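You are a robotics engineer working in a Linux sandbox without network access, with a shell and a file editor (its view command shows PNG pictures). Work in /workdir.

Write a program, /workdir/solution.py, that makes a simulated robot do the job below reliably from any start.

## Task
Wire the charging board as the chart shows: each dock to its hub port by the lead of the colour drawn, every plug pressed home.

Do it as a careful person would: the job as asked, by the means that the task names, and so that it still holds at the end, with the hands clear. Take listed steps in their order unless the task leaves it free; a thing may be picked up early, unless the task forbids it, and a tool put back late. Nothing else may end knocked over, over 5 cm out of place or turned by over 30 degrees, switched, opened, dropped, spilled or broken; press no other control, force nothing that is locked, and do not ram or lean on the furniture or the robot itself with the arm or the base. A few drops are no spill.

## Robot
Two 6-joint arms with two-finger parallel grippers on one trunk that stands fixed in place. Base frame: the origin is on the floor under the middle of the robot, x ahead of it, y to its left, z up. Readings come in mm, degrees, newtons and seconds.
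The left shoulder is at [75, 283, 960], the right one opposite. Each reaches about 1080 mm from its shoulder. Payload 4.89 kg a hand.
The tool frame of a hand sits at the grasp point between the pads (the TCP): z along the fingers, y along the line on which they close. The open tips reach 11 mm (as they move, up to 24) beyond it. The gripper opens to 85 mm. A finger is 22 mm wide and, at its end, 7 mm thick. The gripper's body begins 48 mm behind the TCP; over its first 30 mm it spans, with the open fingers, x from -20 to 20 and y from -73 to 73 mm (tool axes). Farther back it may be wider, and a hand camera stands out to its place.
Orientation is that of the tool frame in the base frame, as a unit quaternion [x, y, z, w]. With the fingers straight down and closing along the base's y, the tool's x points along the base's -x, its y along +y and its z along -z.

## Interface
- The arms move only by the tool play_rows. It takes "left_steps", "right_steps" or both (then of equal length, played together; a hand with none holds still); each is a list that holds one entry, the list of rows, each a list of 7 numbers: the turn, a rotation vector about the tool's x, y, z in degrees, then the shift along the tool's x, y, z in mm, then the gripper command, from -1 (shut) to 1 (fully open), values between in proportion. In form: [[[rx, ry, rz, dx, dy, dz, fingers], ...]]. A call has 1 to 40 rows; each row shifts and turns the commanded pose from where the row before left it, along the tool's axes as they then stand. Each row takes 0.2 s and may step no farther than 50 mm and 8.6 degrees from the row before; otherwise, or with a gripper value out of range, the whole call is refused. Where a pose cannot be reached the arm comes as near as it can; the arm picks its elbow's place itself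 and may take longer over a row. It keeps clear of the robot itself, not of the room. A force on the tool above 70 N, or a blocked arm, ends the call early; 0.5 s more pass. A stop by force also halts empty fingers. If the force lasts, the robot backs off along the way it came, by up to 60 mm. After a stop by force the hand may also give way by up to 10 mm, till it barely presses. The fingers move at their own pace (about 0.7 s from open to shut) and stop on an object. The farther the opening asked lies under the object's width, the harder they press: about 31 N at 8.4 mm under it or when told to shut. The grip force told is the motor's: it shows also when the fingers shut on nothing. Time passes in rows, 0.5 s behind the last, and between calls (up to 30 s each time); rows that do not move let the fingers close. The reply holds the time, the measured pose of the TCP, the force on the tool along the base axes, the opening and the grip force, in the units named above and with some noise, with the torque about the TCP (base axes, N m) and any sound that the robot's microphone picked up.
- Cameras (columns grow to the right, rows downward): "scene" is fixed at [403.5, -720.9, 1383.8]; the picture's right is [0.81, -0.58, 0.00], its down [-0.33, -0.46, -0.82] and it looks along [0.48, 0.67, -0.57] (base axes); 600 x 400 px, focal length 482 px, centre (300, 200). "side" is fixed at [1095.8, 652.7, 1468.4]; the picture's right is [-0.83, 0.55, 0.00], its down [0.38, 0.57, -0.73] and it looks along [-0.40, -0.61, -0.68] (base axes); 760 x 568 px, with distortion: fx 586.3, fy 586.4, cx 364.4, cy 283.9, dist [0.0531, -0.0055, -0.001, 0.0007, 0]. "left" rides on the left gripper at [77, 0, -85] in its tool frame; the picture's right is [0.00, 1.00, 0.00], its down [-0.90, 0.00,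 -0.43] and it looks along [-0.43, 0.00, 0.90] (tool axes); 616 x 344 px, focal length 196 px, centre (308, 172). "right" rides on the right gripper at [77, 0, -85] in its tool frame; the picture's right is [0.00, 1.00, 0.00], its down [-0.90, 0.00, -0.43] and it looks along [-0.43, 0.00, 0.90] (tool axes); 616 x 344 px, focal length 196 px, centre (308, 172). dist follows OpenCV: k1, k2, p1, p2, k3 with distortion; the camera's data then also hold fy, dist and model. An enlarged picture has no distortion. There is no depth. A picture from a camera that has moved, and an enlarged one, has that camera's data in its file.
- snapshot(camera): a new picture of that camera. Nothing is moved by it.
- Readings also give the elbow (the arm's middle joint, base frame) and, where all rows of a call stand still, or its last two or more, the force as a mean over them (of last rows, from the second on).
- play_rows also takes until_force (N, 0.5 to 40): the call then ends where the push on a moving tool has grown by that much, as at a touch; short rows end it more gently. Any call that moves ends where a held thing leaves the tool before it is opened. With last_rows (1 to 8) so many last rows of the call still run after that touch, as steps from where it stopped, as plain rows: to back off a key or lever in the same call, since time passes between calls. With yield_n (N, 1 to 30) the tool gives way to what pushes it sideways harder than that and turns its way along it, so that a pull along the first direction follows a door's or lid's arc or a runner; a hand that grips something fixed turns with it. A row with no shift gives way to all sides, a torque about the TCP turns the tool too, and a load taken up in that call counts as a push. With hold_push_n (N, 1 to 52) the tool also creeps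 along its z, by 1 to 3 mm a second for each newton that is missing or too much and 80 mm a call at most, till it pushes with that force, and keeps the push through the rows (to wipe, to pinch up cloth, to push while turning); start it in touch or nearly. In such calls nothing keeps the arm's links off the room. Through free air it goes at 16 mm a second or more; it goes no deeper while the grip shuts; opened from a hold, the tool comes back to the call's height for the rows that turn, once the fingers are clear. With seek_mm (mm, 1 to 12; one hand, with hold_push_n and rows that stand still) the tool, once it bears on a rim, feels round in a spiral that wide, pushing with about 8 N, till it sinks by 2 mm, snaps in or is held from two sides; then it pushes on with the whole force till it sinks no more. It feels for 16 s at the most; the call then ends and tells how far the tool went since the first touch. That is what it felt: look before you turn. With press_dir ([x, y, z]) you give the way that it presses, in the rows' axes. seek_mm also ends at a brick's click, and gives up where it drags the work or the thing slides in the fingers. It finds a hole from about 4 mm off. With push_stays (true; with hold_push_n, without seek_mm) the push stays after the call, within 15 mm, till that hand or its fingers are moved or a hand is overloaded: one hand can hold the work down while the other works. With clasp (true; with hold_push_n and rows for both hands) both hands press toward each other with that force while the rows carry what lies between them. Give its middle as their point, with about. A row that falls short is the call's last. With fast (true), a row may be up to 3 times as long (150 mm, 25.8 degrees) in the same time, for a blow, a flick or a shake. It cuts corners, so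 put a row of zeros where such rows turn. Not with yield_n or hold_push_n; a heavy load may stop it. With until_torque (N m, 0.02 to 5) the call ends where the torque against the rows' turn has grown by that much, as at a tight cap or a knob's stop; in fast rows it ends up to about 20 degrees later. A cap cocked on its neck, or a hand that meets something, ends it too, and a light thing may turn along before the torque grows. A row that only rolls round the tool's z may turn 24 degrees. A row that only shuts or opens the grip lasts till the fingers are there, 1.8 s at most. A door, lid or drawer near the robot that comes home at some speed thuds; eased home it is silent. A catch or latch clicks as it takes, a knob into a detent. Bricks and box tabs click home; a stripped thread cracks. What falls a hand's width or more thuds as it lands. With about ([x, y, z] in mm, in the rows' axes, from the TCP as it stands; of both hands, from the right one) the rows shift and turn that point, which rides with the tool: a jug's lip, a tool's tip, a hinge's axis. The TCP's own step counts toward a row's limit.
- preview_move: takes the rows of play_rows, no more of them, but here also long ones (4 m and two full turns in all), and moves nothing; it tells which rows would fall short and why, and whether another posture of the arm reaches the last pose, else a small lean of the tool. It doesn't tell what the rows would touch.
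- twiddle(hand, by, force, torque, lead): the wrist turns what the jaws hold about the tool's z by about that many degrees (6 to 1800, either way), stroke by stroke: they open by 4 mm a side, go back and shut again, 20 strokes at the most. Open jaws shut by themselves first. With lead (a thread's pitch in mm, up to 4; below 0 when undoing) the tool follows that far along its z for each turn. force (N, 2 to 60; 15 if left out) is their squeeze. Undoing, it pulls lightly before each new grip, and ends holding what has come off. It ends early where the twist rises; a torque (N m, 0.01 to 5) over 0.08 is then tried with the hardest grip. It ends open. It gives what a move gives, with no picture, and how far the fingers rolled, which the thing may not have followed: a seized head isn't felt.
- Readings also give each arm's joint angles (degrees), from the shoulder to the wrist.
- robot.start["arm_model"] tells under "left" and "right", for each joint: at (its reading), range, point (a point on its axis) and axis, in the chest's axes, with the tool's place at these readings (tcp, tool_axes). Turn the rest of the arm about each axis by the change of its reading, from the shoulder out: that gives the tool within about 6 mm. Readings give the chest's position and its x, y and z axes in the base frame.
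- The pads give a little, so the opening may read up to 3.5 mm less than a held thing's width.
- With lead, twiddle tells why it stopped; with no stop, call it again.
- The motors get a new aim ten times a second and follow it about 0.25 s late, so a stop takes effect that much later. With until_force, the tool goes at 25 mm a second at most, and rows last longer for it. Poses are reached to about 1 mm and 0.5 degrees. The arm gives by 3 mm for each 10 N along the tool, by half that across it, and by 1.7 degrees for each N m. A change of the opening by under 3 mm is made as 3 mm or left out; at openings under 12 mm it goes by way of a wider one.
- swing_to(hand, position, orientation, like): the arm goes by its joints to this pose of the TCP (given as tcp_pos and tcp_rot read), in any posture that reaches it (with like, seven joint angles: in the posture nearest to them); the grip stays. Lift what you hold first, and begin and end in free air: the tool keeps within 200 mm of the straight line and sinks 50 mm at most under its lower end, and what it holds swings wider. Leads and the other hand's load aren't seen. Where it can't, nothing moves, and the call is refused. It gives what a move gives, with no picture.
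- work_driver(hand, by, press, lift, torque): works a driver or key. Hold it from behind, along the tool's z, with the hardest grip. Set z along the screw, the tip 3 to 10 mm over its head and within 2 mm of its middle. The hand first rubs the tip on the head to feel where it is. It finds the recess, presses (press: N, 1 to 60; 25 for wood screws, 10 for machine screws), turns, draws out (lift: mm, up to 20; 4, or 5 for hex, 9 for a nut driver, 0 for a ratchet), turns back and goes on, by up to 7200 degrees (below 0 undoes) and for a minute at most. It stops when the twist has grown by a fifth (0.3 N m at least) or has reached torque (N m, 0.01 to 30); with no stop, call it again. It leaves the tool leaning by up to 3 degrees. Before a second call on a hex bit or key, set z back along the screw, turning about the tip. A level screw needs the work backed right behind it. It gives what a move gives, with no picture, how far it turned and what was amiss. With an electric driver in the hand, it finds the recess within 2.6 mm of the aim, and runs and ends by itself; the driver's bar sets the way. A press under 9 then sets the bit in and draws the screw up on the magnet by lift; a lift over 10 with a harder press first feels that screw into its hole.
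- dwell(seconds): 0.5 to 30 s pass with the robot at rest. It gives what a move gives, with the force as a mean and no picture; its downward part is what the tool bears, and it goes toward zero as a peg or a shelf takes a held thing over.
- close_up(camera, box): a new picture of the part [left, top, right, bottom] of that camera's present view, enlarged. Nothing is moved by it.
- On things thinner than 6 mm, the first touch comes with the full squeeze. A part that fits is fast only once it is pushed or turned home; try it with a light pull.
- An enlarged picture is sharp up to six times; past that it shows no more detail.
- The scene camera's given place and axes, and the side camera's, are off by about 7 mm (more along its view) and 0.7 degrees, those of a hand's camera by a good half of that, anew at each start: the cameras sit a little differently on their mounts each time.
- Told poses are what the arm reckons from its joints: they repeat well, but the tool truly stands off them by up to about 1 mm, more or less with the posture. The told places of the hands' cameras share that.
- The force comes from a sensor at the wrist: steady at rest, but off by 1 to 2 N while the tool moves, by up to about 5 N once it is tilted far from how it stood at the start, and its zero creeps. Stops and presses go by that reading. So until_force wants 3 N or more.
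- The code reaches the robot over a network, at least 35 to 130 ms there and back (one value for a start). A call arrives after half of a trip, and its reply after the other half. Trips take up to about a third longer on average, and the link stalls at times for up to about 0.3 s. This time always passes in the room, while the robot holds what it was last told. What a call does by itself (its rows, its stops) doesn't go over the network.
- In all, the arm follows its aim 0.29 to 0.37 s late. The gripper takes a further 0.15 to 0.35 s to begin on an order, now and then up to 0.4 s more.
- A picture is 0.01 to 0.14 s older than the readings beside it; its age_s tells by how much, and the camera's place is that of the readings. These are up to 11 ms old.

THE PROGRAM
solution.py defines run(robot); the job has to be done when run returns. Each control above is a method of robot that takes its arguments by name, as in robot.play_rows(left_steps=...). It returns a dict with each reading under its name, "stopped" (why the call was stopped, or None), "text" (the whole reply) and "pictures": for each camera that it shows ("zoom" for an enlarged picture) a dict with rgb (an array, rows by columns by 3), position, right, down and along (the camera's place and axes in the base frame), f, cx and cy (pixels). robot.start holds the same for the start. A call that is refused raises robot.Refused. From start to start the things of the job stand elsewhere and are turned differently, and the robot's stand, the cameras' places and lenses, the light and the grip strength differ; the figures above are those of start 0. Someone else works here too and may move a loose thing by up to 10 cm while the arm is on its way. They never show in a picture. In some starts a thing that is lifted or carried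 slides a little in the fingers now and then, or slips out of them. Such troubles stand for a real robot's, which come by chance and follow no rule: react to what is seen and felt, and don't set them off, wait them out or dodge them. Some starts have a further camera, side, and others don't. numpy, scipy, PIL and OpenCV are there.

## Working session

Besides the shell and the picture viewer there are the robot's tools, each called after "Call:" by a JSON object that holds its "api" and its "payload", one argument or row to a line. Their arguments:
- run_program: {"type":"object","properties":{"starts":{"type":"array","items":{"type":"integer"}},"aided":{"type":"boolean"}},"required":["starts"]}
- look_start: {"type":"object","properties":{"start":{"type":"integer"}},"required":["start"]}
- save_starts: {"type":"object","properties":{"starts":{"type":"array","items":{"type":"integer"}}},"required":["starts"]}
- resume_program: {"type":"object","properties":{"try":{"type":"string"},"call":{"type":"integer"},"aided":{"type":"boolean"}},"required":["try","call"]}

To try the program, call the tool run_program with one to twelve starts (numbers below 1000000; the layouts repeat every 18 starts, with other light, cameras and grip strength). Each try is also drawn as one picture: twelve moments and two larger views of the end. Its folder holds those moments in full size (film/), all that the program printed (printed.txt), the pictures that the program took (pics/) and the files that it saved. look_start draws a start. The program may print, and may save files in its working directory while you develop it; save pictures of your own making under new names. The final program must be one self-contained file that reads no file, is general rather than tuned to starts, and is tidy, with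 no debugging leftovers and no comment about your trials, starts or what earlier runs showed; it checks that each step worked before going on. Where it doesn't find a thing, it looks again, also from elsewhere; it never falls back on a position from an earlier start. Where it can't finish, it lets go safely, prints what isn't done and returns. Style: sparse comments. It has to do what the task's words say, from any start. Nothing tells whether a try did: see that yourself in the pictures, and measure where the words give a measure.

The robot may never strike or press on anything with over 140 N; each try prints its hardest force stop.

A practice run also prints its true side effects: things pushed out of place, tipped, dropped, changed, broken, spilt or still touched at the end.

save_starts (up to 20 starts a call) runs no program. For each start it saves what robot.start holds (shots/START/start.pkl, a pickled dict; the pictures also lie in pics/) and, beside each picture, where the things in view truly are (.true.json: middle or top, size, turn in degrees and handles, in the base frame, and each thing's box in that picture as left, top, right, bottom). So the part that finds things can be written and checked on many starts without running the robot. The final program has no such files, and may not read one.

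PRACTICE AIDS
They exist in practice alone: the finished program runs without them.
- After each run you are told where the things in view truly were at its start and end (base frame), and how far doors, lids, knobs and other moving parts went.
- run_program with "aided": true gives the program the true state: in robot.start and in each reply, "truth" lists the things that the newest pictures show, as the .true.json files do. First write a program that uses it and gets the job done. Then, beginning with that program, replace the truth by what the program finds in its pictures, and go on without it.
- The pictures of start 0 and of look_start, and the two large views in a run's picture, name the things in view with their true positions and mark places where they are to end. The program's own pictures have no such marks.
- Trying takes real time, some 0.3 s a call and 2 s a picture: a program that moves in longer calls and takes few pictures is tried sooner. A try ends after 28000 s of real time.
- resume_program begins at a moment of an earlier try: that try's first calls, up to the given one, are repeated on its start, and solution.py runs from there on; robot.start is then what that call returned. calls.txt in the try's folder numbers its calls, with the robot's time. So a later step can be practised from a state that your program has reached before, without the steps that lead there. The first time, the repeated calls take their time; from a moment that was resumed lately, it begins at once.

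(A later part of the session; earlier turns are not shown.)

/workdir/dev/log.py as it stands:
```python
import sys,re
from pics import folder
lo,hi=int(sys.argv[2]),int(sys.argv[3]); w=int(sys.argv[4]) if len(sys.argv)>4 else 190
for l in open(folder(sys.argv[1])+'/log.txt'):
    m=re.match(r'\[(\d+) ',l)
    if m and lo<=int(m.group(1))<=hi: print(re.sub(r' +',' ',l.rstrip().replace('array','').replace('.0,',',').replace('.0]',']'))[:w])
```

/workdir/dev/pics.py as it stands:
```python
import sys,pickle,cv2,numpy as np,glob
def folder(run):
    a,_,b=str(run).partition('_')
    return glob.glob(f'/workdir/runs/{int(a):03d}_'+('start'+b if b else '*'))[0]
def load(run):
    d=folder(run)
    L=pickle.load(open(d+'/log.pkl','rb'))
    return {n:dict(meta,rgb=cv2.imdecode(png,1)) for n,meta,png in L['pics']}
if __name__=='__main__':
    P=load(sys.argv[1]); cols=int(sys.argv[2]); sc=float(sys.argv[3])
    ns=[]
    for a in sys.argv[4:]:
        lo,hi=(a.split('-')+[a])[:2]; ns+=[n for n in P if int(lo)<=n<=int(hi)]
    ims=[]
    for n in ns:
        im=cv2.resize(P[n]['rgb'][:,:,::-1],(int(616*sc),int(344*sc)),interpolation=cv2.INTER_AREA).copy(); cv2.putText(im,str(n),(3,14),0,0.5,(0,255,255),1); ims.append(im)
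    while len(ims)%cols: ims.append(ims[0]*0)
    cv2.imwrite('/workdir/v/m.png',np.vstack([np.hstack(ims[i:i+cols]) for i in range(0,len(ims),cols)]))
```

Call:
{"api": "run_program", "payload": {
  "starts": [451,459,462,470,471,472,473,477,479,480,482,486]
}}

```text
start 451: the program ran to its end; ended at 639 s after 272 calls; force stops 0; side effects: none; picture: runs/051_start451/film.png
truly, at the start (base frame, mm): red lead middle [560.0, -244.0, 742.0]; red plug middle [540.0, -149.0, 744.0], turned -1.0 degrees; red plug middle [582.0, -150.0, 744.0], turned -1.0 degrees; green lead middle [533.0, 316.0, 743.0]; green plug middle [568.0, 225.0, 744.0], turned -144.0 degrees; green plug middle [602.0, 250.0, 745.0], turned -144.0 degrees; blue lead middle [795.0, -277.0, 742.0]; blue plug middle [810.0, -181.0, 744.0], turned -22.0 degrees; blue plug middle [849.0, -197.0, 744.0], turned -22.0 degrees; orange lead middle [828.0, 443.0, 742.0]; orange plug middle [804.0, 348.0, 744.0], turned 178.0 degrees; orange plug middle [846.0, 347.0, 745.0], turned 178.0 degrees; purple lead middle [578.0, 400.0, 742.0]; purple plug middle [555.0, 305.0, 744.0], turned 179.0 degrees; purple plug middle [597.0, 305.0, 744.0], turned 179.0 degrees
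truly, at the end (base frame, mm): red lead middle [699.0, 182.0, 827.0]; red plug middle [664.0, 132.0, 796.0], turned 90.0 degrees; red plug middle [765.0, 250.0, 796.0], turned 90.0 degrees; green lead middle [712.0, 207.0, 858.0]; green plug middle [664.0, 174.0, 796.0], turned -90.0 degrees; green plug middle [765.0, 170.0, 796.0], turned 1.0 degrees; blue lead middle [749.0, 6.0, 833.0]; blue plug middle [664.0, 6.0, 796.0], turned 90.0 degrees; blue plug middle [765.0, 90.0, 796.0], turned -90.0 degrees; orange lead middle [736.0, 84.0, 823.0]; orange plug middle [664.0, 90.0, 796.0], turned 91.0 degrees; orange plug middle [765.0, 9.0, 796.0], turned 0.0 degrees; purple lead middle [707.0, 1.0, 834.0]; purple plug middle [664.0, 48.0, 796.0], turned 91.0 degrees; purple plug middle [765.0, -70.0, 796.0], turned 90.0 degrees
all leads are home
[272 639s] END pics 88 cpu 41

start 459: the program ran to its end; ended at 640 s after 271 calls; force stops 0; side effects: none; picture: runs/051_start459/film.png
truly, at the start (base frame, mm): red lead middle [556.0, -484.0, 742.0]; red plug middle [504.0, -402.0, 744.0], turned 19.0 degrees; red plug middle [544.0, -388.0, 744.0], turned 19.0 degrees; green lead middle [503.0, 135.0, 746.0]; green plug middle [456.0, 50.0, 744.0], turned 160.0 degrees; green plug middle [496.0, 36.0, 745.0], turned 160.0 degrees; blue lead middle [672.0, -449.0, 742.0]; blue plug middle [683.0, -352.0, 744.0], turned -19.0 degrees; blue plug middle [722.0, -367.0, 744.0], turned -19.0 degrees; orange lead middle [793.0, 169.0, 742.0]; orange plug middle [794.0, 71.0, 744.0], turned -167.0 degrees; orange plug middle [835.0, 80.0, 745.0], turned -167.0 degrees; purple lead middle [525.0, 225.0, 742.0]; purple plug middle [532.0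, 128.0, 744.0], turned -163.0 degrees; purple plug middle [572.0, 141.0, 744.0], turned -163.0 degrees
truly, at the end (base frame, mm): red lead middle [599.0, -18.0, 827.0]; red plug middle [564.0, -68.0, 796.0], turned 90.0 degrees; red plug middle [665.0, 50.0, 796.0], turned 90.0 degrees; green lead middle [616.0, -30.0, 884.0]; green plug middle [564.0, -26.0, 796.0], turned -89.0 degrees; green plug middle [665.0, -30.0, 796.0], turned 0.0 degrees; blue lead middle [647.0, -194.0, 832.0]; blue plug middle [564.0, -194.0, 796.0], turned 89.0 degrees; blue plug middle [665.0, -110.0, 796.0], turned -90.0 degrees; orange lead middle [634.0, -124.0, 844.0]; orange plug middle [564.0, -110.0, 796.0], turned -91.0 degrees; orange plug middle [665.0, -190.0, 796.0], turned 90.0 degrees; purple lead middle [607.0, -199.0, 835.0]; purple plug middle [564.0, -152.0, 796.0], turned 90.0 degrees; purple plug middle [665.0, -270.0, 796.0], turned 90.0 degrees
all leads are home
[271 640s] END pics 88 cpu 38

start 462: the program ran to its end; ended at 683 s after 289 calls; force stops 0; side effects: none; picture: runs/051_start462/film.png
truly, at the start (base frame, mm): red lead middle [487.0, -443.0, 742.0]; red plug middle [515.0, -350.0, 744.0], turned -29.0 degrees; red plug middle [552.0, -370.0, 744.0], turned -29.0 degrees; green lead middle [509.0, 231.0, 742.0]; green plug middle [511.0, 133.0, 744.0], turned -167.0 degrees; green plug middle [552.0, 142.0, 745.0], turned -167.0 degrees; blue lead middle [875.0, -443.0, 742.0]; blue plug middle [803.0, -378.0, 744.0], turned 35.0 degrees; blue plug middle [837.0, -354.0, 744.0], turned 35.0 degrees; orange lead middle [726.0, 285.0, 742.0]; orange plug middle [729.0, 187.0, 744.0], turned -166.0 degrees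; orange plug middle [770.0, 198.0, 745.0], turned -166.0 degrees; purple lead middle [650.0, 288.0, 742.0]; purple plug middle [638.0, 192.0, 744.0], turned -175.0 degrees; purple plug middle [680.0, 196.0, 744.0], turned -175.0 degrees
truly, at the end (base frame, mm): red lead middle [650.0, -18.0, 827.0]; red plug middle [614.0, -68.0, 796.0], turned 90.0 degrees; red plug middle [715.0, 50.0, 796.0], turned 90.0 degrees; green lead middle [664.0, -4.0, 873.0]; green plug middle [614.0, -26.0, 796.0], turned -90.0 degrees; green plug middle [715.0, -30.0, 796.0], turned 0.0 degrees; blue lead middle [683.0, -182.0, 825.0]; blue plug middle [614.0, -194.0, 796.0], turned -90.0 degrees; blue plug middle [715.0, -110.0, 796.0], turned 90.0 degrees; orange lead middle [686.0, -114.0, 832.0]; orange plug middle [614.0, -110.0, 796.0], turned 90.0 degrees; orange plug middle [715.0, -190.0, 796.0], turned 0.0 degrees; purple lead middle [658.0, -198.0, 835.0]; purple plug middle [614.0, -152.0, 796.0], turned 90.0 degrees; purple plug middle [715.0, -270.0, 796.0], turned 90.0 degrees
[271 654s] == press_again  green
all leads are home
[289 683s] END pics 94 cpu 41

start 470: the program ran to its end; ended at 652 s after 272 calls; force stops 0; side effects: none; picture: runs/051_start470/film.png
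truly, at the start (base frame, mm): red lead middle [628.0, -293.0, 742.0]; red plug middle [625.0, -196.0, 744.0], turned -11.0 degrees; red plug middle [666.0, -204.0, 744.0], turned -11.0 degrees; green lead middle [643.0, 378.0, 742.0]; green plug middle [590.0, 296.0, 744.0], turned 159.0 degrees; green plug middle [629.0, 281.0, 745.0], turned 159.0 degrees; blue lead middle [911.0, -311.0, 742.0]; blue plug middle [891.0, -216.0, 744.0], turned -1.0 degrees; blue plug middle [933.0, -217.0, 744.0], turned -1.0 degrees; orange lead middle [864.0, 371.0, 742.0]; orange plug middle [851.0, 274.0, 744.0], turned -175.0 degrees; orange plug middle [893.0, 277.0, 745.0], turned -175.0 degrees; purple lead middle [730.0, 372.0, 742.0]; purple plug middle [674.0, 292.0, 744.0], turned 158.0 degrees; purple plug middle [713.0, 277.0, 744.0], turned 157.0 degrees
truly, at the end (base frame, mm): red lead middle [750.0, 131.0, 826.0]; red plug middle [714.0, 82.0, 796.0], turned 90.0 degrees; red plug middle [815.0, 200.0, 796.0], turned 90.0 degrees; green lead middle [766.0, 134.0, 879.0]; green plug middle [714.0, 124.0, 796.0], turned -90.0 degrees; green plug middle [815.0, 120.0, 796.0], turned 0.0 degrees; blue lead middle [799.0, -44.0, 837.0]; blue plug middle [714.0, -44.0, 796.0], turned 90.0 degrees; blue plug middle [815.0, 40.0, 796.0], turned -90.0 degrees; orange lead middle [786.0, 35.0, 821.0]; orange plug middle [714.0, 40.0, 796.0], turned 90.0 degrees; orange plug middle [815.0, -40.0, 796.0], turned 0.0 degrees; purple lead middle [756.0, -50.0, 836.0]; purple plug middle [714.0, -2.0, 796.0], turned 90.0 degrees; purple plug middle [815.0, -120.0, 796.0], turned 91.0 degrees
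all leads are home
[272 652s] END pics 88 cpu 45

start 471: the program ran to its end; ended at 685 s after 287 calls; force stops 0; side effects: none; picture: runs/051_start471/film.png
truly, at the start (base frame, mm): red lead middle [601.0, -283.0, 742.0]; red plug middle [602.0, -186.0, 744.0], turned -13.0 degrees; red plug middle [643.0, -196.0, 744.0], turned -13.0 degrees; green lead middle [596.0, 408.0, 742.0]; green plug middle [635.0, 318.0, 744.0], turned -144.0 degrees; green plug middle [669.0, 342.0, 745.0], turned -144.0 degrees; blue lead middle [690.0, -281.0, 742.0]; blue plug middle [728.0, -191.0, 744.0], turned -36.0 degrees; blue plug middle [762.0, -216.0, 744.0], turned -36.0 degrees; orange lead middle [988.0, 393.0, 742.0]; orange plug middle [917.0, 326.0, 744.0], turned 145.0 degrees; orange plug middle [951.0, 302.0, 745.0], turned 145.0 degrees; purple lead middle [775.0, 376.0, 742.0]; purple plug middle [800.0, 281.0, 744.0], turned -153.0 degrees; purple plug middle [837.0, 301.0, 744.0], turned -153.0 degrees
truly, at the end (base frame, mm): red lead middle [750.0, 132.0, 826.0]; red plug middle [714.0, 82.0, 796.0], turned 90.0 degrees; red plug middle [815.0, 200.0, 796.0], turned 90.0 degrees; green lead middle [765.0, 137.0, 877.0]; green plug middle [714.0, 124.0, 796.0], turned -90.0 degrees; green plug middle [815.0, 120.0, 796.0], turned 1.0 degrees; blue lead middle [799.0, -44.0, 834.0]; blue plug middle [715.0, -44.0, 796.0], turned 89.0 degrees; blue plug middle [815.0, 40.0, 796.0], turned -90.0 degrees; orange lead middle [742.0, -25.0, 854.0]; orange plug middle [714.0, 40.0, 796.0], turned 90.0 degrees; orange plug middle [815.0, -40.0, 796.0], turned -1.0 degrees; purple lead middle [746.0, -54.0, 828.0];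 purple plug middle [714.0, -2.0, 796.0], turned 90.0 degrees; purple plug middle [815.0, -120.0, 796.0], turned 90.0 degrees
[95 219s] == let_hang left orange
all leads are home
[287 685s] END pics 92 cpu 46

start 472: the program ran to its end; ended at 643 s after 277 calls; force stops 0; side effects: none; picture: runs/051_start472/film.png
truly, at the start (base frame, mm): red lead middle [587.0, -376.0, 742.0]; red plug middle [549.0, -287.0, 744.0], turned 10.0 degrees; red plug middle [590.0, -279.0, 744.0], turned 10.0 degrees; green lead middle [547.0, 373.0, 742.0]; green plug middle [573.0, 278.0, 744.0], turned -153.0 degrees; green plug middle [610.0, 297.0, 745.0], turned -153.0 degrees; blue lead middle [752.0, -374.0, 742.0]; blue plug middle [706.0, -288.0, 744.0], turned 15.0 degrees; blue plug middle [747.0, -277.0, 744.0], turned 15.0 degrees; orange lead middle [912.0, 315.0, 742.0]; orange plug middle [910.0, 217.0, 744.0], turned -169.0 degrees; orange plug middle [952.0, 225.0, 745.0], turned -169.0 degrees; purple lead middle [778.0, 326.0, 742.0]; purple plug middle [764.0, 230.0, 744.0], turned -176.0 degrees; purple plug middle [806.0, 233.0, 744.0], turned -176.0 degrees
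truly, at the end (base frame, mm): red lead middle [699.0, 83.0, 827.0]; red plug middle [664.0, 32.0, 796.0], turned 89.0 degrees; red plug middle [765.0, 150.0, 796.0], turned 90.0 degrees; green lead middle [714.0, 86.0, 878.0]; green plug middle [664.0, 74.0, 796.0], turned -91.0 degrees; green plug middle [765.0, 70.0, 796.0], turned 0.0 degrees; blue lead middle [748.0, -94.0, 837.0]; blue plug middle [664.0, -94.0, 796.0], turned 90.0 degrees; blue plug middle [765.0, -10.0, 796.0], turned -90.0 degrees; orange lead middle [736.0, -14.0, 822.0]; orange plug middle [664.0, -10.0, 796.0], turned 90.0 degrees; orange plug middle [765.0, -90.0, 796.0], turned 0.0 degrees; purple lead middle [706.0, -100.0, 835.0]; purple plug middle [664.0, -52.0, 796.0], turned 91.0 degrees; purple plug middle [765.0, -170.0, 796.0], turned 90.0 degrees
all leads are home
[277 643s] END pics 91 cpu 42

start 473: the program ran to its end; ended at 641 s after 275 calls; force stops 0; side effects: none; picture: runs/051_start473/film.png
truly, at the start (base frame, mm): red lead middle [568.0, -448.0, 742.0]; red plug middle [586.0, -352.0, 744.0], turned -24.0 degrees; red plug middle [625.0, -370.0, 744.0], turned -24.0 degrees; green lead middle [585.0, 331.0, 742.0]; green plug middle [562.0, 236.0, 744.0], turned 178.0 degrees; green plug middle [604.0, 234.0, 745.0], turned 178.0 degrees; blue lead middle [756.0, -416.0, 742.0]; blue plug middle [711.0, -330.0, 744.0], turned 15.0 degrees; blue plug middle [752.0, -319.0, 744.0], turned 15.0 degrees; orange lead middle [903.0, 261.0, 742.0]; orange plug middle [837.0, 189.0, 744.0], turned 150.0 degrees; orange plug middle [873.0, 168.0, 745.0], turned 149.0 degrees; purple lead middle [769.0, 267.0, 742.0]; purple plug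 middle [733.0, 177.0, 744.0], turned 170.0 degrees; purple plug middle [774.0, 170.0, 744.0], turned 170.0 degrees
truly, at the end (base frame, mm): red lead middle [700.0, 32.0, 827.0]; red plug middle [664.0, -18.0, 796.0], turned 90.0 degrees; red plug middle [765.0, 100.0, 796.0], turned 90.0 degrees; green lead middle [714.0, 34.0, 879.0]; green plug middle [664.0, 24.0, 796.0], turned -90.0 degrees; green plug middle [765.0, 20.0, 796.0], turned 0.0 degrees; blue lead middle [749.0, -144.0, 834.0]; blue plug middle [664.0, -144.0, 796.0], turned 90.0 degrees; blue plug middle [765.0, -60.0, 796.0], turned -90.0 degrees; orange lead middle [736.0, -65.0, 822.0]; orange plug middle [664.0, -60.0, 796.0], turned 90.0 degrees; orange plug middle [765.0, -140.0, 796.0], turned 1.0 degrees; purple lead middle [707.0, -149.0, 834.0]; purple plug middle [664.0, -102.0, 796.0], turned 90.0 degrees; purple plug middle [765.0, -220.0, 796.0], turned 90.0 degrees
[257 616s] == regrip left purple
all leads are home
[275 641s] END pics 89 cpu 39

start 477: the program ran to its end; ended at 679 s after 282 calls; force stops 0; side effects: none; picture: runs/051_start477/film.png
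truly, at the start (base frame, mm): red lead middle [556.0, -484.0, 742.0]; red plug middle [504.0, -402.0, 744.0], turned 19.0 degrees; red plug middle [544.0, -388.0, 744.0], turned 19.0 degrees; green lead middle [503.0, 135.0, 746.0]; green plug middle [456.0, 50.0, 744.0], turned 160.0 degrees; green plug middle [496.0, 36.0, 745.0], turned 160.0 degrees; blue lead middle [672.0, -449.0, 742.0]; blue plug middle [683.0, -352.0, 744.0], turned -19.0 degrees; blue plug middle [722.0, -367.0, 744.0], turned -19.0 degrees; orange lead middle [793.0, 169.0, 742.0]; orange plug middle [794.0, 71.0, 744.0], turned -167.0 degrees; orange plug middle [835.0, 80.0, 745.0], turned -167.0 degrees; purple lead middle [525.0, 225.0, 742.0]; purple plug middle [532.0, 128.0, 744.0], turned -163.0 degrees; purple plug middle [572.0, 141.0, 744.0], turned -163.0 degrees
truly, at the end (base frame, mm): red lead middle [601.0, -20.0, 826.0]; red plug middle [564.0, -68.0, 796.0], turned 90.0 degrees; red plug middle [665.0, 50.0, 796.0], turned 90.0 degrees; green lead middle [618.0, -39.0, 883.0]; green plug middle [565.0, -26.0, 796.0], turned -90.0 degrees; green plug middle [665.0, -30.0, 796.0], turned 0.0 degrees; blue lead middle [648.0, -194.0, 830.0]; blue plug middle [564.0, -194.0, 796.0], turned 90.0 degrees; blue plug middle [665.0, -110.0, 796.0], turned -90.0 degrees; orange lead middle [637.0, -124.0, 840.0]; orange plug middle [565.0, -111.0, 797.0], turned -90.0 degrees; orange plug middle [665.0, -190.0, 796.0], turned 90.0 degrees; purple lead middle [608.0, -199.0, 833.0]; purple plug middle [564.0, -152.0, 796.0], turned 90.0 degrees; purple plug middle [665.0, -270.0, 796.0], turned 90.0 degrees
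[154 403s] == regrip left green
[207 520s] == regrip left red
all leads are home
[282 679s] END pics 90 cpu 39

start 479: the program ran to its end; ended at 660 s after 271 calls; force stops 0; side effects: none; picture: runs/051_start479/film.png
truly, at the start (base frame, mm): red lead middle [647.0, -482.0, 742.0]; red plug middle [596.0, -399.0, 744.0], turned 19.0 degrees; red plug middle [636.0, -385.0, 744.0], turned 19.0 degrees; green lead middle [657.0, 276.0, 743.0]; green plug middle [620.0, 186.0, 744.0], turned 170.0 degrees; green plug middle [661.0, 177.0, 745.0], turned 172.0 degrees; blue lead middle [779.0, -461.0, 742.0]; blue plug middle [784.0, -364.0, 744.0], turned -16.0 degrees; blue plug middle [825.0, -376.0, 744.0], turned -16.0 degrees; orange lead middle [953.0, 151.0, 742.0]; orange plug middle [935.0, 55.0, 744.0], turned -178.0 degrees; orange plug middle [977.0, 56.0, 745.0], turned -178.0 degrees; purple lead middle [711.0, 302.0, 743.0]; purple plug middle [728.0, 210.0, 744.0], turned -157.0 degrees; purple plug middle [767.0, 220.0, 744.0], turned -156.0 degrees
truly, at the end (base frame, mm): red lead middle [751.0, -19.0, 827.0]; red plug middle [714.0, -68.0, 796.0], turned 90.0 degrees; red plug middle [815.0, 50.0, 796.0], turned 90.0 degrees; green lead middle [767.0, -14.0, 878.0]; green plug middle [715.0, -26.0, 796.0], turned -90.0 degrees; green plug middle [815.0, -30.0, 796.0], turned 0.0 degrees; blue lead middle [799.0, -194.0, 832.0]; blue plug middle [715.0, -194.0, 796.0], turned 90.0 degrees; blue plug middle [815.0, -110.0, 796.0], turned -90.0 degrees; orange lead middle [786.0, -125.0, 846.0]; orange plug middle [715.0, -110.0, 796.0], turned -90.0 degrees; orange plug middle [815.0, -190.0, 796.0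], turned 90.0 degrees; purple lead middle [755.0, -200.0, 833.0]; purple plug middle [714.0, -152.0, 796.0], turned 91.0 degrees; purple plug middle [815.0, -270.0, 796.0], turned 90.0 degrees
all leads are home
[271 660s] END pics 88 cpu 45

start 480: the program ran to its end; ended at 644 s after 279 calls; force stops 0; side effects: none; picture: runs/051_start480/film.png
truly, at the start (base frame, mm): red lead middle [487.0, -443.0, 742.0]; red plug middle [515.0, -350.0, 744.0], turned -29.0 degrees; red plug middle [552.0, -370.0, 744.0], turned -29.0 degrees; green lead middle [509.0, 231.0, 742.0]; green plug middle [511.0, 133.0, 744.0], turned -167.0 degrees; green plug middle [552.0, 142.0, 745.0], turned -167.0 degrees; blue lead middle [875.0, -443.0, 742.0]; blue plug middle [803.0, -378.0, 744.0], turned 35.0 degrees; blue plug middle [837.0, -354.0, 744.0], turned 35.0 degrees; orange lead middle [726.0, 285.0, 742.0]; orange plug middle [729.0, 187.0, 744.0], turned -166.0 degrees; orange plug middle [770.0, 198.0, 745.0], turned -166.0 degrees; purple lead middle [650.0, 288.0, 742.0]; purple plug middle [638.0, 192.0, 744.0], turned -175.0 degrees; purple plug middle [680.0, 196.0, 744.0], turned -175.0 degrees
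truly, at the end (base frame, mm): red lead middle [650.0, -18.0, 827.0]; red plug middle [614.0, -68.0, 796.0], turned 90.0 degrees; red plug middle [715.0, 50.0, 796.0], turned 90.0 degrees; green lead middle [667.0, -13.0, 878.0]; green plug middle [615.0, -26.0, 796.0], turned -90.0 degrees; green plug middle [715.0, -30.0, 796.0], turned 1.0 degrees; blue lead middle [683.0, -182.0, 824.0]; blue plug middle [615.0, -194.0, 796.0], turned -90.0 degrees; blue plug middle [715.0, -110.0, 796.0], turned 90.0 degrees; orange lead middle [686.0, -112.0, 831.0]; orange plug middle [614.0, -110.0, 796.0], turned 90.0 degrees; orange plug middle [715.0, -189.0, 796.0], turned 0.0 degrees; purple lead middle [658.0, -198.0, 834.0]; purple plug middle [614.0, -152.0, 796.0], turned 91.0 degrees; purple plug middle [715.0, -270.0, 796.0], turned 90.0 degrees
[261 620s] == regrip left purple
all leads are home
[279 644s] END pics 89 cpu 38

start 482: the program ran to its end; ended at 873 s after 399 calls; force stops 0; side effects: none; picture: runs/051_start482/film.png
truly, at the start (base frame, mm): red lead middle [516.0, -296.0, 742.0]; red plug middle [544.0, -203.0, 744.0], turned -29.0 degrees; red plug middle [581.0, -223.0, 744.0], turned -29.0 degrees; green lead middle [466.0, 479.0, 743.0]; green plug middle [480.0, 383.0, 745.0], turned -161.0 degrees; green plug middle [512.0, 392.0, 745.0], turned -163.0 degrees; blue lead middle [820.0, -256.0, 742.0]; blue plug middle [765.0, -176.0, 744.0], turned 22.0 degrees; blue plug middle [804.0, -160.0, 744.0], turned 22.0 degrees; orange lead middle [699.0, 497.0, 742.0]; orange plug middle [733.0, 405.0, 744.0], turned -147.0 degrees; orange plug middle [768.0, 428.0, 745.0], turned -147.0 degrees; purple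 lead middle [493.0, 419.0, 743.0]; purple plug middle [534.0, 332.0, 744.0], turned -148.0 degrees; purple plug middle [567.0, 355.0, 744.0], turned -143.0 degrees
truly, at the end (base frame, mm): red lead middle [649.0, 182.0, 827.0]; red plug middle [614.0, 132.0, 796.0], turned 90.0 degrees; red plug middle [715.0, 250.0, 796.0], turned 90.0 degrees; green lead middle [667.0, 148.0, 877.0]; green plug middle [614.0, 174.0, 796.0], turned -89.0 degrees; green plug middle [715.0, 170.0, 796.0], turned 0.0 degrees; blue lead middle [681.0, 18.0, 826.0]; blue plug middle [614.0, 6.0, 796.0], turned -90.0 degrees; blue plug middle [715.0, 90.0, 796.0], turned 90.0 degrees; orange lead middle [686.0, 83.0, 833.0]; orange plug middle [614.0, 90.0, 796.0], turned 91.0 degrees; orange plug middle [715.0, 9.0, 796.0], turned 1.0 degrees; purple lead middle [673.0, -3.0, 873.0]; purple plug middle [614.0, 48.0, 796.0], turned -89.0 degrees; purple plug middle [715.0, -70.0, 796.0], turned -90.0 degrees
[65 163s] == regrip left blue
[149 340s] !! setback the green plug is not where it was
[245 566s] == stir  purple
[262 599s] == stir  purple
[268 610s] == lay_down left purple
[282 638s] == stir  purple
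[299 671s] == stir  purple
[305 683s] == lay_down left purple
[326 724s] !! setback the fingers have met something
[328 728s] == stir  purple
[342 751s]    STOP stopped in row 1 (left hand): the held thing left the tool; the commanded pose is now the measured one
[344 754s] !! setback the fingers have closed to 0.0 mm, not on the purple plug
all leads are home
[399 873s] END pics 134 cpu 67

start 486: the program ran to its end; ended at 708 s after 281 calls; force stops 0; side effects: none; picture: runs/051_start486/film.png
truly, at the start (base frame, mm): red lead middle [642.0, -300.0, 742.0]; red plug middle [667.0, -205.0, 744.0], turned -27.0 degrees; red plug middle [704.0, -225.0, 744.0], turned -27.0 degrees; green lead middle [716.0, 262.0, 742.0]; green plug middle [666.0, 178.0, 744.0], turned 162.0 degrees; green plug middle [706.0, 165.0, 745.0], turned 162.0 degrees; blue lead middle [949.0, -366.0, 742.0]; blue plug middle [918.0, -273.0, 744.0], turned 6.0 degrees; blue plug middle [960.0, -270.0, 744.0], turned 6.0 degrees; orange lead middle [941.0, 329.0, 742.0]; orange plug middle [948.0, 231.0, 744.0], turned -163.0 degrees; orange plug middle [989.0, 243.0, 745.0], turned -163.0 degrees; purple lead middle [851.0, 318.0, 742.0]; purple plug middle [791.0, 241.0, 744.0], turned 155.0 degrees; purple plug middle [829.0, 224.0, 744.0], turned 155.0 degrees
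truly, at the end (base frame, mm): red lead middle [808.0, 79.0, 834.0]; red plug middle [764.0, 32.0, 796.0], turned 90.0 degrees; red plug middle [865.0, 151.0, 797.0], turned 91.0 degrees; green lead middle [832.0, 125.0, 826.0]; green plug middle [764.0, 74.0, 796.0], turned 90.0 degrees; green plug middle [865.0, 70.0, 796.0], turned -91.0 degrees; blue lead middle [848.0, -94.0, 836.0]; blue plug middle [764.0, -94.0, 796.0], turned 90.0 degrees; blue plug middle [865.0, -10.0, 796.0], turned -90.0 degrees; orange lead middle [836.0, -15.0, 821.0]; orange plug middle [764.0, -10.0, 796.0], turned 90.0 degrees; orange plug middle [865.0, -90.0, 796.0], turned 0.0 degrees; purple lead middle [807.0, -99.0, 835.0]; purple plug middle [764.0, -52.0, 796.0], turned 90.0 degrees; purple plug middle [865.0, -170.0, 796.0], turned 90.0 degrees
[210 546s]    ~ left hand out of reach, approached as far as the arm can: row 2 (row 2: the arm would meet the robot's body; short
all leads are home
[281 708s] END pics 91 cpu 46
```

```bash
cd /workdir; python dev/log.py 51_477 104 120 170 | grep -v -E "options|socket"; grep -h "proud" runs/051_start477/log.txt | cut -c1-90; echo; python dev/log.py 51_486 196 222 230 | grep -v -E "options|socket"; grep -h "proud" runs/051_start486/log.txt | cut -c1-90; echo; grep -h -E "proud|press_again" runs/051_start462/log.txt | cut -c1-90
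```

```text
[104 272s] push 24 True nudge 0 tool [ 647.2 -190.1 812.2] err [-0.93 -0.17 0. ] F [0.8, 0.8, 2.3] tip [ 0.68 0.31 -9.43]
[106 276s] == plug_in right orange
[106 276s] stance right cost 15 yaw 0 watch [-68. 50. 0.]
[109 281s] fit 2 orange 17 moved [-0.3 0.92 2.66 -0. 7.36 -0.01] score 0.64 cov 1.00 [ 562.07 -111.56 820.24] tilt 7.5 []
[109 281s] right open 16.8 21.7 grip [ 6.03 -0.22 17.72] slant 27.7 over -4.1 fit 11
[112 285s] push 11 True nudge [ 0.29 -0.29 -0. ] tool [ 560.4 -111.4 823.9] err [1.94 0.54 0. ] F [0.9, -0.8, 0.7] tip [ 0.49 -0.24 -0.47]
[112 285s] == seek right orange
[113 297s] felt stopped in row 2 (right hand): it sank and bears again, or is held from two sides; the commanded pose is now the measured one
[113 297s] sought 3 tip [ 3.17 -0.07 -3.81]
[114 299s] push 22 True nudge 0 tool [ 562.9 -111.9 818.7] err [0.3 0.4 0. ] F [1.1, 0, 0.2] tip [ 3.64 0.18 -5.6 ]
[115 301s] push 24 True nudge 0 tool [ 563.2 -112. 817.9] err [0.6 0.3 0. ] F [0.9, -0.3, -0.6] tip [ 4.34 0.08 -6.36]
[116 304s] ~ heard: snap
[116 304s] push 28 True nudge 0 tool [ 563.2 -112.1 810.3] err [0.6 0.2 0. ] F [1.1, -0.9, 0.6] tip [ 3.87 -0.09 -14.01]
[274 668s]   proud red [101. 160.   0.] [-0.11  0.62]
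[274 668s]   proud green [101.  80.   0.] [-0.31  0.36]
[276 672s]   proud red [ 0. 42.  0.] [-0.5   0.24]
[276 672s]   proud green [ 0. 84.  0.] [-0.18  1.1 ]
[276 672s]   proud orange [0. 0. 0.] [0.75 1.63]
[276 672s]   proud purple [  0. -42.   0.] [-0.51  0.51]
[278 674s]   proud blue [  0. -84.   0.] [-0.78  0.44]
[280 676s]   proud orange [101. -80.   0.] [-0.5   0.17]
[280 676s]   proud blue [101.   0.   0.] [-0.86  0.29]
[280 676s]   proud purple [ 101. -160.    0.] [-1.08  0.48]

[197 513s] fit 2 red 8 moved [ 0.68 0.47 -0.34 0.01 -4.78 -0.15] score 0.79 cov 1.00 [863.1 150.24 814.84] tilt 4.9 []
[197 513s] left open 8.4 29.8 grip [ 4.26 0.42 20.89] slant 39.3 over -4.3 fit 11
[200 518s] push 11 True nudge [-0.03 -0.21 0. ] tool [866.1 162. 817.4] err [-2.52 -0.63 0. ] F [-2.7, -0.4, 0.2] tip [-0.01 0.03 -3.51]
[201 520s] push 22 False nudge 0 tool [866.1 162.2 817.6] err [0. 0. 0.] F [-6.3, -0.2, 13] tip [ 0.05 -0.05 -3.24]
[202 523s] push 24 False nudge 0 tool [866.1 162.2 817.6] err [0. 0. 0.] F [-6.2, 0, 12.8] tip [ 0.05 -0.05 -3.24]
[203 523s] fit 1 red 8 moved [-3.55 -0.51 -0.04 0.38 -0.17 1.03] score 0.91 cov 0.98
[203 523s] proud red [101. 160. 0.] [3.55 1.03]
[206 525s] fit 2 red 8 moved [-0.18 -0.39 0.83 0.01 -0.74 0. ] score 0.49 cov 1.00 [866.46 152.33 811.24] tilt 1.2 []
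[206 525s] left open 8.4 29.9 grip [ 4.8 0.81 20.23] slant 40.0 over -4.1 fit 11
[209 529s] push 11 True nudge [0.41 0.73 0. ] tool [865.6 161.9 819.1] err [0.44 0.99 0. ] F [-3.6, -0.9, 2.1] tip [ 0.41 0.44 -1.49]
[209 529s] == seek left red
[210 546s] ~ left hand out of reach, approached as far as the arm can: row 2 (row 2: the arm would meet the robot's body; short by 0.0 mm and 0.0 degrees)
[210 546s] sought 4 tip [ 0.63 0.97 -3.86]
[211 549s] ~ heard: snap
[211 549s] push 22 False nudge 0 tool [865.6 162.7 813.1] err [0. 0. 0.] F [-4.9, -1.7, 25.8] tip [ 0.84 0.45 -7.26]
[212 552s] push 24 False nudge 0 tool [865.6 162.7 813. ] err [0. 0. 0.] F [-5, -1.9, 25.7] tip [ 0.84 0.45 -7.36]
[214 556s] == plug_in right red
[214 556s] stance right cost 64 yaw 0 watch [-68. 50. 0.]
[217 560s] fit 2 red 17 moved [-0.72 1.11 0.05 0. -1.16 -0.1 ] score 0.87 cov 1.00 [765.09 28.93 820.46] tilt 1.0 []
[217 560s] right open 16.8 30.0 grip [-4.64 -0.51 25.63] slant 36.2 over -4.1 fit 11
[220 565s] push 11 True nudge [-0.56 -0.22 0. ] tool [744.8 32.3 819. ] err [-0.04 -1. 0. ] F [1.4, 0, 1.6] tip [-0.33 0.19 -4.54]
[221 567s] ~ heard: snap
[221 567s] push 22 True nudge 0 tool [745.5 32.4 814.2] err [ 0.66 -0.9 0. ] F [2.4, -0.6, 1.9] tip [ 0.68 0.25 -9.19]
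[222 569s] push 24 True nudge 0 tool [746. 32.2 812.4] err [ 1.16 -1.1 0. ] F [2, -0.9, 2.8] tip [ 1.25 0.11 -10.95]
[203 523s]   proud red [101. 160.   0.] [3.55 1.03]
[273 697s]   proud red [101. 160.   0.] [-0.09  2.93]
[273 697s]   proud green [101.  80.   0.] [0.13 0.38]
[275 699s]   proud red [ 0. 42.  0.] [-0.14  0.17]
[275 699s]   proud green [ 0. 84.  0.] [-0.41  0.38]
[275 699s]   proud orange [0. 0. 0.] [-0.06  0.03]
[275 699s]   proud purple [  0. -42.   0.] [-0.01  0.01]
[277 702s]   proud blue [  0. -84.   0.] [0.02 0.22]
[279 704s]   proud orange [101. -80.   0.] [-0.27  0.79]
[279 704s]   proud blue [101.   0.   0.] [-0.2   0.04]
[279 704s]   proud purple [ 101. -160.    0.] [-0.51  0.44]

[265 647s]   proud red [101. 160.   0.] [-0.89  0.3 ]
[265 647s]   proud green [101.  80.   0.] [-0.73  5.87]
[267 650s]   proud red [ 0. 42.  0.] [-0.19  0.05]
[267 650s]   proud green [ 0. 84.  0.] [-0.64  0.2 ]
[267 650s]   proud orange [0. 0. 0.] [-0.59  0.31]
[267 650s]   proud purple [  0. -42.   0.] [-0.55  0.98]
[269 652s]   proud blue [  0. -84.   0.] [-0.09  0.29]
[271 654s]   proud orange [101. -80.   0.] [-0.14  0.56]
[271 654s]   proud blue [101.   0.   0.] [-0.44  0.44]
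[271 654s]   proud purple [ 101. -160.    0.] [-0.4   0.19]
[271 654s] == press_again  green
[273 659s]   proud green [101.  80.   0.] [0.79 0.22]
[281 672s]   proud red [101. 160.   0.] [-0.78  0.3 ]
[281 672s]   proud green [101.  80.   0.] [-0.8   1.54]
[283 676s]   proud red [ 0. 42.  0.] [-0.09  0.17]
[283 676s]   proud green [ 0. 84.  0.] [-0.48  0.23]
[283 676s]   proud orange [0. 0. 0.] [-0.47  0.51]
[283 676s]   proud purple [  0. -42.   0.] [-0.53  0.79]
[285 678s]   proud blue [  0. -84.   0.] [-0.25  0.49]
[287 680s]   proud orange [101. -80.   0.] [-0.35  0.05]
[287 680s]   proud blue [101.   0.   0.] [-0.52  0.16]
[287 680s]   proud purple [ 101. -160.    0.] [-0.5  0.3]
```

```bash
cd /workdir && python dev/log.py 51_482 232 372 160 | grep -v -E "options|socket|  fit|stance|hoisted" | cut -c1-165 | head -70
```

```text
[232 543s] survey [('purple', ([582.17, 373.09, 743.59]))]
[232 543s] == pick_up purple
[237 548s] find_plugs [(13, ([584.7 , 373.98, 753.33]), -95, ([-0.1 , 0.99]), 0.78, 1.0), (13, ([591.69, 358.85, 747.38]), -97, ([-0.05, 1. ]), 0.85, 1.0)] []
[239 552s] find_plugs [(13, ([585.19, 374.41, 754.93]), 27, ([0.51, 0.86]), 0.64, 0.36)] []
[241 554s] find_plugs [(13, ([585.42, 374.55, 759.98]), 54, ([0.46, 0.88]), 0.61, 0.03)] []
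[243 561s] find_plugs [] []
[245 566s] find_plugs [(17, ([584.47, 373.73, 750.02]), 36, ([0.15, 0.99]), 0.62, 1.0)] []
[245 566s] == stir purple
[247 571s] pinch [654. 424. 763.59] [48. -0. 0.]
[249 577s] == pick_up purple
[254 582s] find_plugs [] []
[256 584s] find_plugs [] []
[258 587s] find_plugs [] []
[260 593s] find_plugs [] []
[262 599s] find_plugs [(13, ([582.8 , 378.88, 746.71]), -26, ([-0.02, 0.97]), 0.56, 0.9)] []
[262 599s] == stir purple
[264 604s] pinch [605.29 421.82 763.59] [84. -0. 0.]
[267 608s] push 4 True nudge [ 0.1 -0.3 0. ] tool [605.9 421.5 764.3] err [ 0.51 -0.03 0. ] F [-0.5, -0.2, 1]
[268 610s] shut 2.4
[268 610s] == lay_down left purple
[271 623s] push 4 False nudge 0 tool [675.6 380.6 767.6] err [0.95 0.73 1.01] F [-0.2, -0.2, 0.6] tip [ 61.07 332.54 -38.04]
[273 626s] == pick_up purple
[282 638s] == stir purple
[284 640s] pinch [673.95 401.97 763.59] [96. -0. 0.]
[286 645s] == pick_up purple
[291 650s] find_plugs [(13, ([671.74, 335.57, 740.66]), -144, ([0.41, 0.07]), 0.65, 1.0)] []
[293 655s] find_plugs [(13, ([671.88, 335.66, 744.96]), -145, ([-0.04, -0.62]), 0.74, 0.9)] []
[295 658s] find_plugs [(17, ([653.67, 327.44, 745.07]), 17, ([-0.03, -0.02]), 0.79, 0.81), (13, ([672.03, 335.77, 745.06]), 38, ([-0.04, 0.03]), 0.78, 0.8)] []
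[297 665s] find_plugs [(17, ([653.62, 327. , 742.85]), 18, ([0.1 , 0.04]), 0.85, 0.83), (13, ([672.23, 335.34, 742.74]), 38, ([0.04, 0.05]), 0.87, 0.85)] []
[299 671s] find_plugs [(13, ([671.97, 335.66, 744.37]), 37, ([-0.03, 0. ]), 0.75, 0.77)] []
[299 671s] == stir purple
[301 676s] pinch [642.02 378.63 763.59] [96. -0. 0.]
[304 681s] push 4 True nudge [-1.24 -0.18 -0. ] tool [641.7 379.1 764.5] err [0.92 0.65 0. ] F [-0.4, -0.3, 1.6]
[305 683s] shut 2.7
[305 683s] == lay_down left purple
[308 696s] push 4 False nudge 0 tool [674.3 378.9 766.6] err [-0.35 -0.97 0.01] F [0.6, -0.2, 0.9] tip [ 59.68 330.87 -39.04]
[310 699s] == pick_up purple
[316 705s] find_plugs [] []
[318 708s] find_plugs [] []
[320 711s] find_plugs [(17, ([674.68, 327.12, 745.53]), -179, ([0.03, 0.09]), 0.64, 0.8), (13, ([694.57, 331.13, 745.54]), 26, ([-0.05, -0. ]), 0.66, 0.68)] []
[320 711s] pick dock cost 101.2 slant 110 open 26.9 width 13 roll 0.00 tool [123.72 22.96 -0.42]
[322 719s] fit 1 purple 13 moved [ 0.83 -0.68 -0.02 -0.06 0.09 0.6 ] score 0.73 cov 1.00
[324 722s] push 4 True nudge [0.56 1.35 0. ] tool [698.7 324.7 773.3] err [-0.01 -0.59 0. ] F [1.1, -0.3, -0.2]
[325 723s] push 5 True nudge 0 tool [699.3 324.5 772.6] err [ 0.59 -0.79 0. ] F [0.4, -0.1, -0.4]
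[326 724s] !! setback the fingers have met something
[326 724s] == pick_up purple
[328 728s] == stir purple
[330 730s] pinch [679.47 400.05 763.59] [72. -0. 0.]
[332 735s] == pick_up purple
[337 741s] find_plugs [(17, ([660.98, 336.81, 747.75]), -167, ([-0.51, 0.09]), 0.58, 0.91)] []
[337 741s] pick hub cost 65.2 slant 35 open 22.9 width 17 roll 0.00 tool [ 99.7 -24.4 0. ]
[339 747s] fit 1 purple 17 moved [-0.47 0.42 -0.01 -0.05 -0.02 2.76] score 0.80 cov 1.00
[341 750s] push 4 True nudge [ 0.94 0.87 -0. ] tool [660.8 343. 775.2] err [-0.12 -1.02 0. ] F [0, 0.3, 1.5]
[342 751s] STOP stopped in row 1 (left hand): the held thing left the tool; the commanded pose is now the measured one
[342 751s] shut 0.0
[344 754s] !! setback the fingers have closed to 0.0 mm, not on the purple plug
[344 754s] == pick_up purple
[349 759s] find_plugs [(17, ([647.97, 335.43, 744.61]), 1, ([-0. , -0.1]), 0.84, 1.0), (13, ([672.52, 354.66, 745.17]), 51, ([-0.11, 0.06]), 0.92, 1.0)] []
[349 759s] pick hub cost 51.0 slant 42 open 22.9 width 17 roll -0.00 tool [ 91.03 -47.85 0. ]
[351 767s] fit 1 purple 17 moved [-0.79 0.61 -0.01 -0.01 -0.04 0.35] score 0.93 cov 1.00
[353 770s] push 4 True nudge [ 0.42 -0.04 0. ] tool [648. 353.1 764.5] err [-0.58 -0.05 0. ] F [0.2, 0.4, 1.4]
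[354 772s] shut 17.2
[355 772s] fit 1 purple 17 moved [-0.82 0.82 -0. -0. -0.06 -0.11] score 0.80 cov 1.00
[355 772s] left open 17.2 41.1 grip [-3.94 -0.82 25.38] slant 42.2 over -3.0 fit 11
[357 778s] == take_hanging left purple
[362 794s] find_plugs [(17, ([637.91, 0.09, 987.34]), -135, ([-0.98, -0.05]), 0.62, 0.97)] []
[362 794s] find_plugs [(13, ([637.11, -0.67, 988.57]), -40, ([-0.98, -0.18]), 0.94, 0.97)] []
[365 799s] fit 1 purple 8 moved [-0.02 0.17 -1.78 -0.27 0.06 -0.31] score 0.99 cov 1.00
[365 799s] fit 1 purple 8 moved [-0.02 0.15 -1.78 -0.52 0.06 -0.33] score 0.99 cov 1.00
[367 802s] shut 8.3
```

```bash
cd /workdir && python dev/log.py 50_396 192 208 170 | grep -v -E "options|socket"; python dev/log.py 51_486 186 197 170 | grep -v -E "options|socket"; grep -h -E "push (22|24|28) False" runs/04[5-9]_*/log.txt runs/05*/log.txt | cut -c1-150 | head; cat > dev/t89.py <<'E'
import glob,re,numpy as np
A=[]
for f in sorted(glob.glob('/workdir/runs/04[79]_start*/log.txt')+glob.glob('/workdir/runs/05*/log.txt')):
    if '049_start396' in f: continue
    t=open(f).read(); t=t[t.rindex('== inspect'):]
    r=[(m[0],m[1],*map(float,m[2].split())) for m in re.findall(r'proud (\w+) \[\s*(\d+)\..*?\] \[(.*?)\]',t)]
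    med=np.median([x[2] for x in r])
    A+=[(f[14:26],x[0],x[1],x[2],round(x[2]-med,2),x[3]) for x in r]
a=np.array([x[3:] for x in A]); print(len(a),a.mean(0),a.std(0))
for x in sorted(A,key=lambda x:-x[4])[:8]: print(x)
print()
for x in sorted(A,key=lambda x:-x[3])[:6]: print(x)
print()
for x in sorted(A,key=lambda x:-x[5])[:10]: print(x)
E
python dev/t89.py
```

```text
[192 456s] shut 8.5
[193 456s] fit 1 red 8 moved [ 0.01 0.56 0.28 -0.02 -0.04 0.13] score 0.95 cov 1.00
[193 456s] left open 8.5 31.0 grip [ 4.79 -0.56 20.2 ] slant 35.5 over -4.3 fit 11
[193 456s] == plug_in left red
[194 470s] stance left cost 10 yaw -90 watch [-10. 50. -0.]
[197 488s] fit 2 red 8 moved [-0.7 0.56 0.29 -0. -2.23 -0.02] score 0.38 cov 1.00 [863.83 149.67 819.85] tilt 2.4 []
[197 488s] left open 8.5 30.9 grip [ 4.61 -1.12 19.45] slant 37.7 over -3.5 fit 11
[200 492s] push 11 True nudge [-0.09 -0.28 -0. ] tool [864.8 157.3 820.6] err [1.18 0.86 0. ] F [1.3, 1.4, 1.9] tip [0.34 0.19 0.48]
[200 492s] == seek left red
[201 506s] felt stopped in row 2 (left hand): it sank and bears again, or is held from two sides; the commanded pose is now the measured one
[201 506s] sought 3 tip [ 0.3 2.62 -2.81]
[202 508s] ~ heard: snap
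[202 508s] push 22 True nudge 0 tool [863.9 160.6 813.7] err [-0.1 0. 0. ] F [1.1, -0.4, 4.1] tip [ 0.27 2.46 -6.17]
[203 510s] push 24 True nudge 0 tool [864. 160.8 813.6] err [0. 0.2 0. ] F [-2.8, 1, 4.6] tip [ 0.37 2.43 -6.21]
[203 510s] == regrip left red
[206 513s] shut 8.5
[207 513s] fit 1 red 8 moved [-0.29 1.16 -0.34 -0.01 -0.02 0.01] score 0.80 cov 1.00
[207 513s] left open 8.5 31.0 grip [ 5.17 -1.16 21.01] slant 35.6 over -5.2 fit 11
[208 515s] push 22 True nudge 0 tool [863.9 160.6 815.5] err [1. 0.28 0. ] F [1.4, 0.5, 3.1] tip [ 0.39 2.07 -6.12]
[187 473s] find_plugs [(17, ([707.3 , 0.28, 986.66]), 176, ([-1. , 0.06]), 0.64, 1.0)] []
[187 473s] find_plugs [(13, ([708.94, -0.59, 986.04]), -160, ([-1. , -0.04]), 0.95, 0.95)] []
[190 477s] fit 1 red 8 moved [ 0.01 -0.13 0.63 1.7 0.06 0.08] score 0.95 cov 1.00
[190 477s] fit 1 red 8 moved [ 0.01 -0.05 0.75 4.7 0.05 0.38] score 0.97 cov 1.00
[192 480s] shut 8.4
[193 480s] fit 1 red 8 moved [-0.01 -0.88 -0.33 0.01 0.01 -0.03] score 0.91 cov 1.00
[193 480s] left open 8.4 29.7 grip [ 4.16 0.88 20.14] slant 34.5 over -3.9 fit 11
[193 480s] == plug_in left red
[194 496s] stance left cost 10 yaw -90 watch [-10. 50. -0.]
[197 513s] fit 2 red 8 moved [ 0.68 0.47 -0.34 0.01 -4.78 -0.15] score 0.79 cov 1.00 [863.1 150.24 814.84] tilt 4.9 []
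[197 513s] left open 8.4 29.8 grip [ 4.26 0.42 20.89] slant 39.3 over -4.3 fit 11
[310 765s]   push 24 False nudge 0 tool [ 865.  -181.9  814.7] err [0. 0. 0.] F [-3.3, 1.0, 16.8] tip [-0.06 -0.23 -7.2 ]
[256 630s]   push 24 False nudge 0 tool [ 864.8 -180.5  813.6] err [0. 0. 0.] F [-1.5, -0.3, 12.5] tip [ 0.17  0.05 -7.37]
[201 520s]   push 22 False nudge 0 tool [866.1 162.2 817.6] err [0. 0. 0.] F [-6.3, -0.2, 13.0] tip [ 0.05 -0.05 -3.24]
[202 523s]   push 24 False nudge 0 tool [866.1 162.2 817.6] err [0. 0. 0.] F [-6.2, 0.0, 12.8] tip [ 0.05 -0.05 -3.24]
[211 549s]   push 22 False nudge 0 tool [865.6 162.7 813.1] err [0. 0. 0.] F [-4.9, -1.7, 25.8] tip [ 0.84  0.45 -7.26]
[212 552s]   push 24 False nudge 0 tool [865.6 162.7 813. ] err [0. 0. 0.] F [-5.0, -1.9, 25.7] tip [ 0.84  0.45 -7.36]
[259 672s]   push 24 False nudge 0 tool [ 864.5 -181.   813.4] err [0. 0. 0.] F [-5.2, 0.1, 20.7] tip [-0.08 -0.22 -7.51]
466 [-0.23240343 -0.01418455  0.40564378] [0.39237832 0.33998529 0.45428352]
('051_start477', 'orange', '0', 0.75, np.float64(1.25), 1.63)
('050_start459', 'red', '101', 0.72, np.float64(1.04), 0.53)
('051_start480', 'blue', '0', 1.01, np.float64(0.94), 0.06)
('047_start369', 'red', '101', 0.93, np.float64(0.8), 0.04)
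('051_start473', 'red', '101', 0.31, np.float64(0.79), 0.06)
('050_start465', 'red', '101', 1.03, np.float64(0.78), 0.34)
('051_start482', 'blue', '0', 0.22, np.float64(0.74), 0.17)
('047_start368', 'orange', '101', 0.43, np.float64(0.73), 0.09)

('050_start465', 'red', '101', 1.03, np.float64(0.78), 0.34)
('051_start480', 'blue', '0', 1.01, np.float64(0.94), 0.06)
('047_start369', 'red', '101', 0.93, np.float64(0.8), 0.04)
('050_start465', 'green', '101', 0.91, np.float64(0.66), 0.3)
('047_start369', 'green', '101', 0.77, np.float64(0.64), 0.45)
('051_start477', 'orange', '0', 0.75, np.float64(1.25), 1.63)

('051_start480', 'orange', '101', 0.14, np.float64(0.07), 3.62)
('047_start367', 'orange', '101', 0.44, np.float64(0.39), 2.96)
('051_start486', 'red', '101', -0.09, np.float64(0.03), 2.93)
('049_start411', 'green', '101', -0.62, np.float64(-0.42), 2.77)
('049_start397', 'purple', '0', -0.18, np.float64(-0.06), 2.5)
('050_start462', 'green', '101', -0.75, np.float64(-0.18), 2.25)
('051_start482', 'orange', '101', -0.26, np.float64(0.26), 2.18)
('047_start377', 'orange', '101', -0.51, np.float64(0.07), 2.14)
('050_start396', 'orange', '101', -0.97, np.float64(-0.86), 1.94)
('047_start376', 'purple', '101', -0.62, np.float64(-0.32), 1.69)
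```

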